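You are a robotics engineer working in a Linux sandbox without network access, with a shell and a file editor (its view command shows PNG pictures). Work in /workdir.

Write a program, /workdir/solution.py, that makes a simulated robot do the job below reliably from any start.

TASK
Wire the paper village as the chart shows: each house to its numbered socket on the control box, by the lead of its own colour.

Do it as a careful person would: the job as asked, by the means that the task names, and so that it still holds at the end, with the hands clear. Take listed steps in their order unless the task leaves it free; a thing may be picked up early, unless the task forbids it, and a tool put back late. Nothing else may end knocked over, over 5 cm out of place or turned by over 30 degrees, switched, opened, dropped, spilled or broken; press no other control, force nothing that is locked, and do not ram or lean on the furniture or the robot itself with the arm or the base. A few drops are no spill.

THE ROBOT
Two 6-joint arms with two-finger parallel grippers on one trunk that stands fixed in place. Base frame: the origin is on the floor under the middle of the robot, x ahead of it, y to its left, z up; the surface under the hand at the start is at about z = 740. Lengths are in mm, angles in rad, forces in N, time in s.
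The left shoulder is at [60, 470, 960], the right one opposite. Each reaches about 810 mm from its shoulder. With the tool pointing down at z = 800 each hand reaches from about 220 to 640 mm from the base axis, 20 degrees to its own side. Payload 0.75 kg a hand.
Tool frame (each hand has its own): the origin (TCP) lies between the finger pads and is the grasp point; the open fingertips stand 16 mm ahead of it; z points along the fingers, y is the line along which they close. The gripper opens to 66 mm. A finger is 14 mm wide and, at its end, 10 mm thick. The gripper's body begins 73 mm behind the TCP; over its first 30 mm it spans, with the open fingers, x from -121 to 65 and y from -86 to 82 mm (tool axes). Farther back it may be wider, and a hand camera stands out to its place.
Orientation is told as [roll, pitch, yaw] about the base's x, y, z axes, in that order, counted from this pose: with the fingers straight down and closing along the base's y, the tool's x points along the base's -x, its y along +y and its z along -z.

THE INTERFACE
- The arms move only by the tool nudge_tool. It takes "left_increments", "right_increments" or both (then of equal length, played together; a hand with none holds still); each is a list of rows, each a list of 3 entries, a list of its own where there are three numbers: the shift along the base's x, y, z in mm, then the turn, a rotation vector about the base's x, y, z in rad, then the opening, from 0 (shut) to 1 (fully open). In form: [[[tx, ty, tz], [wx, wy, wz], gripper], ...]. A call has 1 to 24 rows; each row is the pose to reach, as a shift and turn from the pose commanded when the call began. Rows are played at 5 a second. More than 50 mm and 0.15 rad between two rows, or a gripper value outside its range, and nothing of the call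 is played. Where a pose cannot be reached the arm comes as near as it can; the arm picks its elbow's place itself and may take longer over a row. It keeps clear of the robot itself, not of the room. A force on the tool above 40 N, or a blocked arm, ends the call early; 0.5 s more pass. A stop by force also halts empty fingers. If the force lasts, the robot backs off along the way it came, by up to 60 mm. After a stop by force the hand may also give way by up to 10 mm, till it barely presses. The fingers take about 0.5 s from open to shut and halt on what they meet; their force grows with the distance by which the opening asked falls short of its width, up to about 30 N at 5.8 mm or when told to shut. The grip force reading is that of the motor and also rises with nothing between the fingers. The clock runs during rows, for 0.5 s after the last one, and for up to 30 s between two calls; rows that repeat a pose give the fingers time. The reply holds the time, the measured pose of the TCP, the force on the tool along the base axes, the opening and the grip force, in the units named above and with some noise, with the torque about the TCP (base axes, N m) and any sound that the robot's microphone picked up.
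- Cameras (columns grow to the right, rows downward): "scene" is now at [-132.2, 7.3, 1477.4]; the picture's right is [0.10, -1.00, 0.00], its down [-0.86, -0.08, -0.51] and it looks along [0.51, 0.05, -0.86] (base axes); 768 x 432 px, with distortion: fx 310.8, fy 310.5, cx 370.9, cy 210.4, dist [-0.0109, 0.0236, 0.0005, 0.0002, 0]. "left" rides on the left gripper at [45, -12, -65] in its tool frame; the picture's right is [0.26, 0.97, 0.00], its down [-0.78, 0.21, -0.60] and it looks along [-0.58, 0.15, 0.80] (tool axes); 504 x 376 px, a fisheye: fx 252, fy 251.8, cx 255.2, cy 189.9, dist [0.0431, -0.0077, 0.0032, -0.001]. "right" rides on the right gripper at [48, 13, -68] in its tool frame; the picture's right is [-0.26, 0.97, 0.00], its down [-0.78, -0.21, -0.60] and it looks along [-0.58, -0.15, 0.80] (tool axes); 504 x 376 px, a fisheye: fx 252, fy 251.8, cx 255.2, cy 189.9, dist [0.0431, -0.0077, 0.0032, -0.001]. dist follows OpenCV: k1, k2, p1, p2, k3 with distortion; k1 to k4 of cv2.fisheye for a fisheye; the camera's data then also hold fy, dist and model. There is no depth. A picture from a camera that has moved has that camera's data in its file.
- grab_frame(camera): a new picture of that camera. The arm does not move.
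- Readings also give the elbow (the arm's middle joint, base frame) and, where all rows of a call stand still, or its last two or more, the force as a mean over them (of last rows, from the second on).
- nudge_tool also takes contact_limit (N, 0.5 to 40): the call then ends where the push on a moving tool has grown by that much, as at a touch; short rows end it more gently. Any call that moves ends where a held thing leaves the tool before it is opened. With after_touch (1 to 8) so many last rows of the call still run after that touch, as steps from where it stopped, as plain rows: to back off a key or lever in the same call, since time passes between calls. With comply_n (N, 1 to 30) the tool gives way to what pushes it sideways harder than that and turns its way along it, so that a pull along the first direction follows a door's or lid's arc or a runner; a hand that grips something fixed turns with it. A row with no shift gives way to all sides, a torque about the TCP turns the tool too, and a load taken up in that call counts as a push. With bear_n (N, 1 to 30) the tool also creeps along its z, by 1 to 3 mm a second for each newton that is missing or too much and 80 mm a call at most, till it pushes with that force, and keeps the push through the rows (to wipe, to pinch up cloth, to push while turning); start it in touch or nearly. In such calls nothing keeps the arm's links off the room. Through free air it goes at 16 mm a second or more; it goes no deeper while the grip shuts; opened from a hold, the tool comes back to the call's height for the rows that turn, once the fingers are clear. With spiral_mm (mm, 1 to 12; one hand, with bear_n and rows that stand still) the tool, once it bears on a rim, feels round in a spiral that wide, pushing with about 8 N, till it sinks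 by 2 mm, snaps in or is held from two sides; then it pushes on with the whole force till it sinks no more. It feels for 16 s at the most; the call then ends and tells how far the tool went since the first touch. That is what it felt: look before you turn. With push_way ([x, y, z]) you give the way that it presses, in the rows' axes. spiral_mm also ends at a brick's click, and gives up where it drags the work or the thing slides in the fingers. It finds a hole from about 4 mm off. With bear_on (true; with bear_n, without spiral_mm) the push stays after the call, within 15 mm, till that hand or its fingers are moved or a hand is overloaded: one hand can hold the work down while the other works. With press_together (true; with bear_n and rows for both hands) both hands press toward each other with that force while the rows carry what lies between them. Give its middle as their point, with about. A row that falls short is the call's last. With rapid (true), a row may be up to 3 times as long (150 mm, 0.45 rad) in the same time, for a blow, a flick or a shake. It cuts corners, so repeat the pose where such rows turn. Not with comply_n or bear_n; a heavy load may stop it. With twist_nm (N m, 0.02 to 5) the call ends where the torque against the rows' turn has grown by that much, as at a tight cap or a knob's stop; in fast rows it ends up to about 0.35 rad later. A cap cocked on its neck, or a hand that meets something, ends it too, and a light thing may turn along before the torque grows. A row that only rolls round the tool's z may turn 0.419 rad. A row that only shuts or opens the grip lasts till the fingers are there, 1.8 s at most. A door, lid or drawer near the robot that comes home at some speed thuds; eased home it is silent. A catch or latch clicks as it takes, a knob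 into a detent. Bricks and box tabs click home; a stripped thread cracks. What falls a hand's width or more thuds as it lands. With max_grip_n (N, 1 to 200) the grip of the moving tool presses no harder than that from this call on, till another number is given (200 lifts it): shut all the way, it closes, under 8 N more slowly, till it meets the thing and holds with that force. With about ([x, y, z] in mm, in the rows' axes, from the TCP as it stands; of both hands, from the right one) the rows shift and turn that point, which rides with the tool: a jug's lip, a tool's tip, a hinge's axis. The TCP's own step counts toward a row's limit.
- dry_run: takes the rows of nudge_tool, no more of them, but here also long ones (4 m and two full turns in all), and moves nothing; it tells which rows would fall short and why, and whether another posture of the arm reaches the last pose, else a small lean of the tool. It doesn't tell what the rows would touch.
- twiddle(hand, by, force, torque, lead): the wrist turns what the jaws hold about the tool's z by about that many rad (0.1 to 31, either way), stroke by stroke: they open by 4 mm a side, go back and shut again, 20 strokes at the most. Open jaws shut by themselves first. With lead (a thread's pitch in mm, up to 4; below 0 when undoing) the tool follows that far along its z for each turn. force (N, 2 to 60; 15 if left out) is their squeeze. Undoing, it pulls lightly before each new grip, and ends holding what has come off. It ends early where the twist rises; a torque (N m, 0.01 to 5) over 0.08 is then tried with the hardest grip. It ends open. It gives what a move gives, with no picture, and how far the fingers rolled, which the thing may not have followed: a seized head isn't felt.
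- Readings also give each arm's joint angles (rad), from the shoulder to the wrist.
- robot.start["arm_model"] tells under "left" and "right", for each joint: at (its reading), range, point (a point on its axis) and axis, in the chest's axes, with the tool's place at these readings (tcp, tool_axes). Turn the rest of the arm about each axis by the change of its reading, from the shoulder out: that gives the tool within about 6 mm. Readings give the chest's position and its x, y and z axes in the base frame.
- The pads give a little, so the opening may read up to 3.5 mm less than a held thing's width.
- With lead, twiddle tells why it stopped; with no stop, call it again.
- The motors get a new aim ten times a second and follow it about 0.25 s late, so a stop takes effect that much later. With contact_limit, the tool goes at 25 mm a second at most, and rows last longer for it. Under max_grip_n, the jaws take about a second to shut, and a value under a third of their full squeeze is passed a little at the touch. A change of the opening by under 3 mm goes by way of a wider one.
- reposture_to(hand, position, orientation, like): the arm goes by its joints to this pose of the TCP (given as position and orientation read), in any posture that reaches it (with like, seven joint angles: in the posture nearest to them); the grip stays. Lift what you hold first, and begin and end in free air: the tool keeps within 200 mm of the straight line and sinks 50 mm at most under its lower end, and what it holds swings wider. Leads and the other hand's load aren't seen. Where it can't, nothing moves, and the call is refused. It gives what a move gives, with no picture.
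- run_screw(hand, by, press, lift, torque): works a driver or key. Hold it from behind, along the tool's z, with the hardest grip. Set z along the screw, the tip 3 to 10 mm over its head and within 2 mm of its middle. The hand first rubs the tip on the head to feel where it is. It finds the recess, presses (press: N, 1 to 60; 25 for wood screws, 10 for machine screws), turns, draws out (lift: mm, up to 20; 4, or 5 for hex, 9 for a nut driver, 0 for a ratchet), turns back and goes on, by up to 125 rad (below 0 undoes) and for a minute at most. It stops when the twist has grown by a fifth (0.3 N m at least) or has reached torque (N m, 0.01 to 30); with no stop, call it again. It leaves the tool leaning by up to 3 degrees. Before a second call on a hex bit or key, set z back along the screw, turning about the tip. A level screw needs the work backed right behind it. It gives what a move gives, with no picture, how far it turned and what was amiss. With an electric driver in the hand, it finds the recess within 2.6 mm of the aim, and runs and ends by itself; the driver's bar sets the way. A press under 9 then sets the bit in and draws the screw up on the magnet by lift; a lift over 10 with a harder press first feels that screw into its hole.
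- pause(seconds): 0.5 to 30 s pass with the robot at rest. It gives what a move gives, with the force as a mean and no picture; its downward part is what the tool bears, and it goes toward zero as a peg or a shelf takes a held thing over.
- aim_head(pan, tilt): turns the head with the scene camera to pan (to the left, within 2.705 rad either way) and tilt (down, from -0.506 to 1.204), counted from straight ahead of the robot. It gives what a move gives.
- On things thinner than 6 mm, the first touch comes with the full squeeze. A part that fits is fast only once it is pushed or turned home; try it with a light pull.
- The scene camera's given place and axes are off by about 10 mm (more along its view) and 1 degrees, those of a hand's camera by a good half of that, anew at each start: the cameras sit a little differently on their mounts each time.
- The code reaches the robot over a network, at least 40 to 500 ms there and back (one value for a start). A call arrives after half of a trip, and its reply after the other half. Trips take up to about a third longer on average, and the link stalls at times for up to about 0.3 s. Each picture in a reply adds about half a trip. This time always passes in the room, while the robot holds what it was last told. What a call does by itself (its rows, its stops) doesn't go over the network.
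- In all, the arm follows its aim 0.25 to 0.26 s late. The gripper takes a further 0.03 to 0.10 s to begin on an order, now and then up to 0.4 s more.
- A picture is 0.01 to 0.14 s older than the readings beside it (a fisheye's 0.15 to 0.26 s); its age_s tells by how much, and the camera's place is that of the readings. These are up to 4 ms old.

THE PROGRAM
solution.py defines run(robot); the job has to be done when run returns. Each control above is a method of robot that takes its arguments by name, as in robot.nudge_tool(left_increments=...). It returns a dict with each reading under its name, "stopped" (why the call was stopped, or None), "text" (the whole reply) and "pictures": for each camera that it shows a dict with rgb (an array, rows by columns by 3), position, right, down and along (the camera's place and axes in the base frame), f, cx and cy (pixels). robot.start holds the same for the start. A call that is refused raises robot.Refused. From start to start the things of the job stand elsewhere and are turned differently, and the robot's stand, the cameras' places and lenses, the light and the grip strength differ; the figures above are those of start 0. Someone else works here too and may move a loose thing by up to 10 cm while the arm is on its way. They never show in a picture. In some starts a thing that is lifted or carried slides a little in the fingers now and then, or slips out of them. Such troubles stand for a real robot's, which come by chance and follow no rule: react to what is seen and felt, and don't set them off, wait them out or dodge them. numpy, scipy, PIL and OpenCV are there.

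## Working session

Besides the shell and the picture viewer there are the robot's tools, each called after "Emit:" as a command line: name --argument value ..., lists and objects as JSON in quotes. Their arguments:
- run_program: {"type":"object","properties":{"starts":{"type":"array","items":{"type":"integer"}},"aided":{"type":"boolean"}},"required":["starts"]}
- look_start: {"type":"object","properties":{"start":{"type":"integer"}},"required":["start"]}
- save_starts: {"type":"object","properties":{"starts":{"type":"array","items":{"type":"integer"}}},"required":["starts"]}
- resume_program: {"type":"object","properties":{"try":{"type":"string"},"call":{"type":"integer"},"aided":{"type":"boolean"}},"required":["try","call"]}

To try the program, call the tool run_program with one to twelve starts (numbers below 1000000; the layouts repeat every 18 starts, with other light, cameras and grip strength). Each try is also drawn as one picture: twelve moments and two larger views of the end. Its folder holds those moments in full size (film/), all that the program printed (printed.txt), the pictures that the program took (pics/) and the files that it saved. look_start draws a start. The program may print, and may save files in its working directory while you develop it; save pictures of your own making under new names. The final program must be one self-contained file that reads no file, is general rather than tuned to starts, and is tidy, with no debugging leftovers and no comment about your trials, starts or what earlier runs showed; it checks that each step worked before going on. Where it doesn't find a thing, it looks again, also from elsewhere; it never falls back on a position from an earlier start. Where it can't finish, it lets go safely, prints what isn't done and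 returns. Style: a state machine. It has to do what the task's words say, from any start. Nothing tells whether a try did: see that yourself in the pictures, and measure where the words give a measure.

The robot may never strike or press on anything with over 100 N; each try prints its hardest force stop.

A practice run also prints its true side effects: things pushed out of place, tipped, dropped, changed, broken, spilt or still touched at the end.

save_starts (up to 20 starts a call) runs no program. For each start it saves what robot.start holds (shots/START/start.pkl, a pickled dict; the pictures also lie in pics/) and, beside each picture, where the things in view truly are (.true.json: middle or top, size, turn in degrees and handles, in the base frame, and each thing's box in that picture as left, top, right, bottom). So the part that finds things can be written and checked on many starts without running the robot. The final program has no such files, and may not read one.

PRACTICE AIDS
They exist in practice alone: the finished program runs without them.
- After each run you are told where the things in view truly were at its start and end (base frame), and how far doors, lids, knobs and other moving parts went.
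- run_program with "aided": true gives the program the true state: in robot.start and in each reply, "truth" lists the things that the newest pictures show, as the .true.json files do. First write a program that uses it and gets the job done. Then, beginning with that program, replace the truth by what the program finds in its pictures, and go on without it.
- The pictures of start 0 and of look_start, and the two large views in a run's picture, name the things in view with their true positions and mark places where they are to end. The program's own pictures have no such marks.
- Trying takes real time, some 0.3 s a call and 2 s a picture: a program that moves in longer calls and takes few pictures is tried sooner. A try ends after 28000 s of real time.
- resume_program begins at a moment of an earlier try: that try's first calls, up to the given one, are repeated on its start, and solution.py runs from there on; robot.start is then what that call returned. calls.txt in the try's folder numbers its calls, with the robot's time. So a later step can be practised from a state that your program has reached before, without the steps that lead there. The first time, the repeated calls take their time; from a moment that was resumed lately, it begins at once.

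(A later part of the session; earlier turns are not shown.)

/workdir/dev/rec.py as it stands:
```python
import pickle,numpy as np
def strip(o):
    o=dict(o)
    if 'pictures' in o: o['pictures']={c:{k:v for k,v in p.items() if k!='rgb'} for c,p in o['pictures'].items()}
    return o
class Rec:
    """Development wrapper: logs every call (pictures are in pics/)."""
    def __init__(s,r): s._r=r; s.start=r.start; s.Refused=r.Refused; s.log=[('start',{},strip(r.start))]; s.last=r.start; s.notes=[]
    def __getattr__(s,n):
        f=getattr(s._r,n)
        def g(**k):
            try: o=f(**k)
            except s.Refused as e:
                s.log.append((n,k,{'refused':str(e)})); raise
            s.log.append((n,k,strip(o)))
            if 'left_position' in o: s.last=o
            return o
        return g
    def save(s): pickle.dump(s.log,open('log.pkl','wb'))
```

```bash
cd /workdir/dev; cat parts/p7*.py parts/p8*.py; cat trace.py
```

```text
# ---------------------------------------------------------------- room to move

TABLE_EDGE = 200.0
STAND_BLOCKS = [[[-300, -900, 0], [172, 900, 835]], [[-300, -900, 0], [900, -625, 2000]],
                [[0, 400, 0], [130, 540, 1010]], [[0, -540, 0], [130, -400, 1010]]]
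VILLAGE_BLOCKS = ([[[-3, -450, 0], [130, 340, 12]], [[0, -425, 0], [110, 315, 52]], [[0, -102, 0], [110, 102, 66]]]
                  + [[[8, y - 46, 0], [100, y + 46, 147]] for y in HOLE_Y[HOUSES]]
                  + [[[45, y - 20, 0], [85, y + 20, 170]] for y in HOLE_Y[HOUSES]])
HAND_BODY = np.vstack([grid([-22, 30], np.linspace(-84, 84, 9), [-73, -103]),
                       grid([50, 67], [-28, 28], [-70, -88]),
                       grid([-40, 0, 40], [-40, 40], [-150, -200]),
                       [[x, y, z] for x, z in ((-55, -108), (-97, -98), (-120, -112), (-117, -127)) for y in (-21, 21)]])
BODY_MARGIN = 5.0


def hand_points(opening):
    """Points on the hand's surface in the tool frame; those of the fingers come first."""
    fingers = [[sx * (7 + 0.33 * back), sy * (opening / 2 + 4 + 0.4 * back), 16 - back]
               for back in (0, 12, 28, 50) for sx in (-1, 1) for sy in (-1, 1)]
    return np.vstack([fingers, HAND_BODY]), np.r_[np.zeros(len(fingers)), np.full(len(HAND_BODY), BODY_MARGIN)]


def distance_to(blocks, points):
    low, high = np.transpose(blocks, (1, 0, 2))
    return np.maximum(low - points[..., None, :], points[..., None, :] - high).max(-1).min(-1)


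class Room:
    """What the hands have to keep clear of: the village with its seated plugs, the table and the robot's stand."""

    def __init__(self, village, seated):
        self.village = village
        self.blocks = VILLAGE_BLOCKS + [[HOLES[hole] - [34, 7, 7], HOLES[hole] + [0, 7, 7]] for hole in seated]

    def clearance(self, poses, opening):
        tcp, tool = frame_of(poses)
        points, margins = hand_points(opening)
        points = tcp[..., None, :] + points @ transposed(tool)
        distance = np.minimum(distance_to(self.blocks, to_village(self.village, points)),
                              distance_to(STAND_BLOCKS, points))
        over_table = np.where(margins > 0, points[..., 2] - TABLE_Z - 10, np.inf)
        return (np.minimum(distance, over_table) - margins).min(-1)

    def allows(self, arm, poses, opening):
        return arm.reaches(poses) & (self.clearance(poses, opening) > 0)

    def way(self, arm, goal):
        """The corners of the best way from the hand's pose to the goal, over the leads; None if there is none."""
        start, goal = arm.pose(), arm.unwound(goal)
        opening = max(arm.opening, arm.width)
        middle = (self.village[0] + TABLE_EDGE) / 2
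        allowed = min(0, self.clearance(np.array([start, goal]), opening).min()) - 2
        best, least = None, np.inf
        for height, pull_start, pull_goal in product((795, 830, 880, 950), (0, 0.6), (0, 0.6)):
            corners = [np.r_[end[0] + pull * (middle - end[0]), end[1], max(end[2], height), end[3:]]
                       for end, pull in ((start, pull_start), (goal, pull_goal))]
            poses = route([start, *corners, goal], 15)
            clearance = self.clearance(poses, opening)
            cost = len(poses) + 0.3 * np.maximum(25 - clearance, 0).sum() + 20 * (~arm.reaches(poses)).sum()
            if clearance.min() > allowed and cost < least:
                best, least = [*corners, goal], cost
        return best


# ---------------------------------------------------------------- poses for picking and plugging

PICK_OPENING = 25.0
HOVER = 45.0
BEHIND_CENTRE = 2.0
STANCES = np.radians(grid(np.arange(5, 36, 5), np.arange(-35, 36, 5)))
ROLLS = np.radians([0, -5, 5, -10, 10, -15, 15, -20, 20, -25, 25, -30, 30])


def pick_pose(centre, yaw, stance, opening, above):
    """The pose with the fingers astride a lying plug, so many mm above where their tips meet the table."""
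    lean, roll = np.moveaxis(stance, -1, 0)
    yaw = yaw + np.zeros_like(lean)
    depth = (5 * np.cos(lean) + 7 * np.sin(lean)) * np.cos(roll) + (opening / 2 + 3) * np.abs(np.sin(roll))
    rise = depth - (LYING_Z - TABLE_Z) + above
    upward = UP - np.tan(roll)[..., None] * heading(yaw + np.pi / 2)
    point = centre - BEHIND_CENTRE * heading(yaw) + rise[..., None] * upward
    return np.concatenate([point, np.stack([yaw, lean, roll], -1)], -1)


def can_pick(room, arm, centre, yaw, stance):
    return np.all([room.allows(arm, pick_pose(centre, yaw, stance, PICK_OPENING, above), PICK_OPENING)
                   for above in (0, HOVER)], axis=0)


def plug_pose(village, hole, held_at, lean, roll, gap, drop=0.0):
    """The pose that brings the held plug in line with the hole, so many mm short of its seat and below it."""
    centre = from_village(village, HOLES[hole] - [PLUG_HALF + gap, 0, drop])
    pose = np.r_[centre, village[3], lean, roll]
    return shifted(pose, frame_of(pose)[1] @ (GRASP - held_at))


def roll_for(room, arm, hole, held_at, lean):
    """The least roll with which the arm can seat the plug, or None."""
    poses = np.array([plug_pose(room.village, hole, held_at, lean, roll, gap) for roll in ROLLS for gap in (0, 30)])
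    possible = room.allows(arm, poses, 20).reshape(-1, 2).all(1)
    return ROLLS[possible.argmax()] if possible.any() else None


def usual_hold(lean):
    return GRASP + BEHIND_CENTRE * np.array([-np.cos(lean), 0.0, np.sin(lean)])


def stance_cost(stance):
    lean, roll = np.degrees(np.moveaxis(stance, -1, 0))
    return ((lean - 25) / 10) ** 2 + (roll / 8) ** 2


def room_for_fingers(table, colour, centres, yaws):
    """The least distance from where the fingers and the plug would be to a lead of another colour."""
    along, across = grid([-9, -2, 5], [-13, -6, 0, 6, 13]).T[..., None]
    points = centres[..., None, :] + along * heading(yaws)[..., None, :] + across * heading(yaws + np.pi / 2)[..., None, :]
    return table.room_at(colour, points).min(-1)


class Step:
    """The best way for one arm to pick up a plug for a hole: straight to it, or only to a better place."""

    def __init__(self, room, arm, plug, hole):
        self.arm, self.plug, self.hole = arm, plug, hole
        costs = np.where(can_pick(room, arm, plug.centre, plug.yaw, STANCES), stance_cost(STANCES), np.inf)
        detour = np.full(len(STANCES), 20.0)
        for lean in np.unique(STANCES[np.isfinite(costs), 0]):
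            roll = roll_for(room, arm, hole, usual_hold(lean), lean)
            if roll is not None:
                detour[STANCES[:, 0] == lean] = (np.degrees(roll) / 12) ** 2
        best = (costs + detour).argmin()
        self.stance, self.cost, self.direct = STANCES[best], costs[best] + detour[best], detour[best] < 20

    def pose(self, opening, above):
        return pick_pose(self.plug.centre, self.plug.yaw, self.stance, opening, above)


# ---------------------------------------------------------------- the job

LEAD_LENGTH = 490.0
MOST_PICKS = 40
ROW_LIMIT = 24


def degrees_pose(x, y, z, yaw, lean, roll):
    return np.r_[x, y, z, np.radians([yaw, lean, roll])]


class Hindered(Exception):
    """A motion was stopped, or there is no way for it."""


class Wiring:
    """The state machine. Each state is a method that returns the next state, or None at the end."""

    def __init__(self, robot):
        self.robot = robot
        self.arms = [Arm(side, robot.start) for side in SIDES]
        self.views = [View(arm, robot.start["pictures"][arm.side]) for arm in self.arms]
        self.village = None
        self.wanted = {}
        self.seated = set()
        self.heard = set()
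        self.setbacks = Counter()
        self.picks = 0
        self.table = self.step = self.hold = None

    def run(self):
        state = self.find_village
        while state:
            try:
                state = state()
            except (Hindered, self.robot.Refused) as trouble:
                print("hindered:", trouble)
                state = self.recover

    # ------------------------------------------------------------ moving and looking

    @property
    def room(self):
        return Room(self.village, self.seated)

    def play(self, paths, **options):
        """One call for these arms' paths. Returns why it was stopped, or None."""
        reply = self.robot.nudge_tool(**{arm.side + "_increments": arm.rows(path) for arm, path in paths.items()},
                                      **options)
        self.heard.update(re.findall(r"snap|pop", " ".join(re.findall(r"heard:.*", reply["text"]))))
        for arm in self.arms:
            arm.read(reply)
            if reply["stopped"] and arm in paths:
                arm.note_stop()
        return reply["stopped"]

    def move(self, corners, pace=35):
        """Move these arms together, each through its corners, by at most pace mm a row."""
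        if not corners:
            return
        paths = {arm: route([arm.pose(), *map(arm.unwound, poses)], pace) for arm, poses in corners.items()}
        rows = np.arange(max(map(len, paths.values())) + 1)
        for part in np.array_split(rows, -(-len(rows) // ROW_LIMIT)):
            stopped = self.play({arm: path[np.minimum(part, len(path) - 1)] for arm, path in paths.items()})
            if stopped:
                raise Hindered(stopped)

    def travel(self, goals, pace=35):
        ways = {arm: self.room.way(arm, goal) for arm, goal in goals.items()}
        if any(way is None for way in ways.values()):
            raise Hindered("no free way")
        self.move(ways, pace)

    def settle(self, arm, pose, tolerance):
        for _ in range(4):
            if np.abs(arm.pose() - pose)[:3].max() < tolerance:
                break
            self.move({arm: [pose]}, 15)

    def set_fingers(self, arm, opening, pose):
        arm.opening = opening
        self.move({arm: [pose, pose]}, 10)

    def look(self, arm):
        return View(arm, self.robot.grab_frame(camera=arm.side)["pictures"][arm.side])

    def look_and_adjust(self, arm):
        view = self.look(arm)
        view.holes = match_holes(view, self.village, 12)
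        view.note_holes()
        if view.holes:
            self.village = adjust(self.arms, self.village)
            view.update()
        return view

    def beside(self, x, y, z, yaw, lean, roll):
        """For both arms, poses mirrored about the middle of the row of houses; x and y count from there."""
        poses = {}
        for arm in self.arms:
            for further in range(0, 200, 15):
                place = [x, HOLE_Y[[0, -1]].mean() + arm.sign * (y + further), z - TABLE_Z]
                poses[arm] = degrees_pose(*from_village(self.village, np.array(place)),
                                          arm.sign * yaw, lean, arm.sign * roll)
                if arm.reaches(poses[arm]):
                    break
        return poses

    def perches(self):
        return {arm: degrees_pose(400, arm.sign * 270 - 30, 1000, 0, -22, 0) for arm in self.arms}

    def holding(self):
        return self.step is not None and self.step.arm.opening == 0 and self.step.arm.width > 8

    def setback(self, what):
        print(f"{self.step.plug.colour} plug: {what}")
        self.setbacks[self.step.plug.colour] += 1

    # ------------------------------------------------------------ states: getting to know the scene

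    def find_village(self):
        for x, y, z, lean in ((400, 0, 990, 55), (360, 0, 900, 40), (330, -70, 920, 35), (330, 70, 920, 35)):
            self.move({arm: [degrees_pose(x, y + arm.sign * 130 - 30, z, 0, lean, 0)] for arm in self.arms})
            for arm in self.arms:
                view = self.look(arm)
                view.holes = match_row_of_holes(view)
                self.views.append(view)
            if z < 950 and all(any(view.holes for view in self.views if view.arm is arm) for arm in self.arms):
                break
        best = max(self.views, key=lambda view: len(view.holes))
        if not best.holes:
            return self.finish
        places = best.on_plane(np.array(list(best.holes.values())), (TABLE_Z + HOLE_Z) * UP, UP)
        guess = np.r_[(places - HOLES[list(best.holes)]).mean(0), 0.0]
        self.village = calibrate(self.arms, self.views, guess)
        return self.measure_arms

    def measure_arms(self):
        for place in ((-110, 260, 850, -25, 22, 8), (-110, 190, 830, 40, 25, -15), (-110, 250, 815, 70, 12, -20),
                      (-130, 270, 900, 0, 5, 10)):
            self.travel(self.beside(*place))
            self.views += [self.look(arm) for arm in self.arms]
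        self.village = calibrate(self.arms, self.views, self.village)
        for arm in self.arms:
            if len(arm.sightings) < 10:
                return self.finish
            arm.white = white_of([view for view in self.views if view.arm is arm], self.village)
        return self.read_chart

    def read_chart(self):
        for place in (None, (-90, 130, 1010, 0, 60, 0), (-60, 240, 1040, -15, 50, 0), (-130, 170, 960, 15, 55, 0)):
            if place:
                self.travel(self.beside(*place))
                self.views += [self.look_and_adjust(arm) for arm in self.arms]
            houses = house_colours(self.views, self.village)
            readings = Counter(tuple(row) for row in (chart_colours(view, self.village) for view in self.views) if row)
            if houses and readings:
                sockets = readings.most_common(1)[0][0]
                self.wanted = dict(zip(HOUSES + SOCKETS, houses + list(sockets)))
                print("houses:", *houses, "- sockets 1 to 5:", *sockets)
                self.views = []
                return self.look_over_table
        return self.finish

    # ------------------------------------------------------------ states: one plug

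    def look_over_table(self):
        self.step = None
        if "pop" in self.heard or len(self.seated) == len(HOLES):
            return self.inspect
        if self.picks >= MOST_PICKS:
            return self.finish
        loose = Counter(colour for hole, colour in self.wanted.items() if hole not in self.seated)
        views = []
        for goals in (self.perches(), self.beside(-100, 130, 950, 0, -8, 0), self.beside(-90, 340, 940, 0, -12, 0),
                      self.beside(-170, 220, 940, 0, -10, 0)):
            self.travel({arm: goal for arm, goal in goals.items() if np.abs(arm.pose() - goal).max() > 15})
            views += [self.look(arm) for arm in self.arms]
            self.table = Table(views, self.village)
            if self.choose_step(loose):
                return self.approach
        self.setbacks["search"] += 1
        return self.inspect if self.setbacks["search"] < 3 else self.finish

    def choose_step(self, loose):
        """Prefer easy picks, leads near the village or begun already, and moves that drag no other plug."""
        room, least = self.room, np.inf
        for colour, count in loose.items():
            plugs = [plug for plug in self.table.plugs if plug.colour == colour and not self.is_seated(plug)][:count]
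            holes = [hole for hole in self.wanted if self.wanted[hole] == colour and hole not in self.seated]
            places = dict(zip(holes, from_village(self.village, HOLES[holes])))
            for plug, hole in product(plugs, holes):
                cost = np.linalg.norm(plug.centre - places[hole]) / 40 + 4 * self.setbacks[colour]
                cost += 2.5 * max(0, 7 - room_for_fingers(self.table, colour, plug.centre, np.array(plug.yaw)))
                cost += (self.village[0] - plug.centre[0]) / 12 + 10 * (count - len(plugs))
                for other, other_hole in product(set(plugs) - {plug}, set(holes) - {hole}):
                    cost += np.linalg.norm(other.centre - places[other_hole]) / 40
                    cost += max(0, np.linalg.norm(other.centre - places[hole]) - LEAD_LENGTH) / 5
                for arm in self.arms:
                    if cost < least:
                        step = Step(room, arm, plug, hole)
                        if cost + step.cost < least:
                            self.step, least = step, cost + step.cost
        return self.step

    def is_seated(self, plug):
        """Whether what was taken for a lying plug is a seated one, seen from above."""
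        x, y, _ = to_village(self.village, plug.centre)
        return x > -16

    def approach(self):
        arm, colour = self.step.arm, self.step.plug.colour
        self.picks += 1
        self.travel({other: perch for other, perch in self.perches().items()
                     if other is not arm and np.abs(other.pose() - perch).max() > 15})
        arm.opening = PICK_OPENING
        for _ in range(3):
            hover, expected = self.step.pose(PICK_OPENING, HOVER), self.step.plug
            self.travel({arm: hover})
            plugs = [plug for plug in Table([self.look_and_adjust(arm)], self.village).plugs
                     if plug.colour == colour and np.linalg.norm(plug.centre - expected.centre) < 130]
            if not plugs:
                break
            plug = min(plugs, key=lambda plug: np.linalg.norm(plug.centre - expected.centre))
            self.step = Step(self.room, arm, plug, self.step.hole)
            if np.isinf(self.step.cost):
                break
            if np.linalg.norm(plug.centre - expected.centre) < 20 and abs(wrap(plug.yaw - expected.yaw)) < 0.3:
                return self.grasp
        self.setback("not found where it can be picked up")
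        return self.look_over_table

    def grasp(self):
        step, arm = self.step, self.step.arm
        self.move({arm: [step.pose(PICK_OPENING, 25), step.pose(PICK_OPENING, 10)]}, 15)
        self.settle(arm, step.pose(PICK_OPENING, 10), 1.5)
        self.move({arm: [step.pose(PICK_OPENING, -1)]}, 6)
        self.set_fingers(arm, 16, step.pose(16, -1.5))
        self.set_fingers(arm, 0, step.pose(12, -1.5))
        if self.holding():
            self.hold = Hold(self.look(arm), step.plug.colour, step.stance[0])
            if self.hold.likeness > 0.3:
                self.move({arm: [step.pose(12, HOVER)]}, 15)
                return self.carry if step.direct and self.hold.is_sound() else self.lay_down
        self.setback("not gripped")
        self.set_fingers(arm, PICK_OPENING, step.pose(PICK_OPENING, 2))
        self.move({arm: [step.pose(PICK_OPENING, HOVER)]}, 15)
        return self.look_over_table

    def pose_at_hole(self, gap, drop=0.0):
        roll = roll_for(self.room, self.step.arm, self.step.hole, self.hold.centre, self.hold.lean)
        if roll is None:
            raise Hindered("the hole can't be reached with this grip")
        return plug_pose(self.village, self.step.hole, self.hold.centre, self.hold.lean, roll, gap, drop)

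    def carry(self):
        self.travel({self.step.arm: self.pose_at_hole(PIN + 20, 5)}, 25)
        return self.insert

    def insert(self):
        step, arm = self.step, self.step.arm
        for _ in range(3):
            self.settle(arm, self.pose_at_hole(PIN + 20, 5), 4)
            self.hold = Hold(self.look_and_adjust(arm), step.plug.colour, self.hold.lean)
            if not self.holding() or not self.hold.is_sound():
                break
            self.move({arm: [self.pose_at_hole(PIN + 9)]}, 10)
            self.settle(arm, self.pose_at_hole(PIN + 2), 1.0)
            self.heard.discard("snap")
            self.play({arm: np.array([arm.pose()] * 6)}, bear_n=16, spiral_mm=4,
                      push_way=heading(self.village[3]).tolist())
            if "snap" in self.heard:
                return self.let_go
            self.move({arm: [shifted(arm.pose(), -18 * heading(self.village[3]))]}, 8)
        self.setback("didn't go in")
        return self.lay_down if self.holding() else self.recover

    def let_go(self):
        step, arm = self.step, self.step.arm
        self.set_fingers(arm, 21, arm.pose())
        self.move({arm: [shifted(arm.pose(), -35 * arm.frame()[1][:, 2])]}, 12)
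        likeness, gap = seat_of(self.look(arm), self.village, step.hole, step.plug.colour)
        if likeness > 0.3:
            self.seated.add(step.hole)
        else:
            self.setback("didn't stay in")
        return self.look_over_table

    def lay_down(self):
        """Lay the held plug on a free place from which it is easy to pick up for its hole."""
        step, arm, room = self.step, self.step.arm, self.room
        colour, lean = step.plug.colour, self.hold.lean
        spots = grid(np.arange(TABLE_EDGE + 50, self.village[0] - 60, 10), np.arange(-420, 330, 30), [LYING_Z],
                     np.radians([-60, -30, 0, 30, 60]))
        centres, yaws = spots[:, :3], spots[:, 3]
        costs = np.linalg.norm(centres - arm.pose()[:3], axis=1) / 40 + np.abs(wrap(yaws - arm.pose()[3]))
        costs += 1.5 * np.maximum(12 - room_for_fingers(self.table, colour, centres, yaws), 0)
        for hole in self.seated:
            if self.wanted[hole] == colour:
                costs[np.linalg.norm(centres - from_village(self.village, HOLES[hole]), axis=1) > 420] = np.inf
        usual = np.radians([25, 0])
        takers = [other for other in self.arms if roll_for(room, other, step.hole, usual_hold(usual[0]), usual[0]) is not None]
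        for i in np.argsort(costs)[:np.isfinite(costs).sum()]:
            stance = np.array([lean, 0.0])
            if (any(can_pick(room, other, centres[i], yaws[i], usual) for other in takers)
                    and can_pick(room, arm, centres[i], yaws[i], stance)):
                break
        else:
            raise Hindered("no place to lay the plug down")
        self.travel({arm: pick_pose(centres[i] - 15 * heading(yaws[i]), yaws[i], stance, 12, HOVER)}, 25)
        self.move({arm: [pick_pose(centres[i], yaws[i], stance, 12, 1)]}, 10)
        self.set_fingers(arm, PICK_OPENING, arm.pose())
        self.move({arm: [pick_pose(centres[i], yaws[i], stance, PICK_OPENING, HOVER)]}, 15)
        return self.look_over_table

    # ------------------------------------------------------------ states: troubles and the end

    def recover(self):
        self.setbacks["hindered"] += 1
        if self.setbacks["hindered"] > 12 or not self.wanted:
            return self.finish
        if self.step:
            self.setbacks[self.step.plug.colour] += 1
            arm = self.step.arm
            self.set_fingers(arm, PICK_OPENING, arm.pose())
            self.move({arm: [shifted(arm.pose(), -30 * arm.frame()[1][:, 2])]}, 12)
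        return self.look_over_table

    def inspect(self):
        self.heard.clear()
        views = []
        for y in (290, 130):
            self.travel(self.beside(-30, y, 930, 0, 0, 0))
            views += [self.look(arm) for arm in self.arms]
        self.seated = set()
        for hole, colour in self.wanted.items():
            likeness, gap = max(seat_of(view, self.village, hole, colour) for view in views)
            if likeness > 0.3 and gap < 5:
                self.seated.add(hole)
        return self.finish if len(self.seated) == len(HOLES) else self.look_over_table

    def finish(self):
        if self.village is not None:
            self.travel(self.perches())
        print("seated:", sorted(self.seated))
        return None


def run(robot):
    Wiring(robot).run()

# ---- development trace (not part of the final program)
import sys,time,pickle,traceback; sys.path.insert(0,'/workdir/dev')
from rec import Rec
np.set_printoptions(suppress=True,precision=1,linewidth=200)
def run(robot):
    r=Rec(robot); job=Wiring(r); f=open('trace.txt','w'); snaps=[]
    D=np.array([1,1,1,57.3,57.3,57.3])
    def T(*a): print('%d t%.0f'%(len(r.log)-1,r.last['time']),*a,file=f,flush=True)
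    g=globals(); oprint=print
    def truth(c):
        tr=r.log[-1][2].get('truth',[]); return [(t['centre'],t['yaw'],t.get('tilt')) for t in tr if t['name']==c+' plug']
    def state(n):
        o=getattr(job,n)
        def w():
            s=job.step
            T('==',n,'' if not s or n=='look_over_table' else '%s %s hole %d %s yaw %.0f L%.2f stance %s cost %.1f %s'%(s.arm.side,s.plug.colour,s.hole,s.plug.centre[:2],np.degrees(s.plug.yaw),s.plug.likeness,np.degrees(s.stance),s.cost,'' if s.direct else 'DETOUR'),'cpu %.0f'%time.process_time())
            snaps.append((len(r.log)-1,n,None if job.village is None else job.village.copy(),[a.errors.copy() for a in job.arms],[a.white for a in job.arms],set(job.seated)))
            if n=='read_chart': T(job.village*[1,1,1,57.3],[(len(a.sightings),a.errors*np.r_[[57.3]*6,1,1,1,[57.3]*3]) for a in job.arms])
            if n=='approach': T('   plugs',' '.join('%s(%d,%d|%d %.2f)'%(p.colour[0],*p.centre[:2],np.degrees(p.yaw),p.likeness) for p in job.table.plugs))
            return o()
        setattr(job,n,w)
    for n in 'find_village measure_arms read_chart look_over_table approach grasp carry insert let_go lay_down recover inspect finish'.split(): state(n)
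    oplay=job.play
    def play(paths,**k):
        before={a:a.pose() for a in paths}; s=oplay(paths,**k); o=r.last
        for a,p in paths.items():
            e=a.pose()-p[-1]; e[3:]=wrap(e[3:])
            T('  ',a.side[0],len(p),p[-1]*D,'e',e*D,'F',np.array(o.get(a.side+'_mean force',o[a.side+'_wrist_force'])),'w',a.width,*[l for l in o['text'].split('\n') if not l.startswith(('left_','right_','chest','head ','time','left j','right j'))])
        return s
    job.play=play
    oh=Hold.__init__
    def hi(s,v,c,l): oh(s,v,c,l); T('   hold',s.offsets*[1,1,1,57.3],'L%.2f'%s.likeness,'holes',list(map(int,v.holes)),truth(c))
    Hold.__init__=hi
    os_=seat_of
    def so(v,vil,h,c):
        x=os_(v,vil,h,c)
        if x[0]>.2 or job.step: T('   seat',h,c,'L%.2f gap %.1f'%x,truth(c))
        return x
    g['seat_of']=so
    def pr(*a,**k):
        if 'file' in k: return oprint(*a,**k)
        oprint(len(r.log)-1,*a); T('!!',*a)
    g['print']=pr
    try: job.run()
    except Exception: print(traceback.format_exc()[-900:])
    finally: r.save(); pickle.dump(snaps,open('snaps.pkl','wb')); print('picks',job.picks,'t',r.last['time'],'cpu %.0f'%time.process_time())
```

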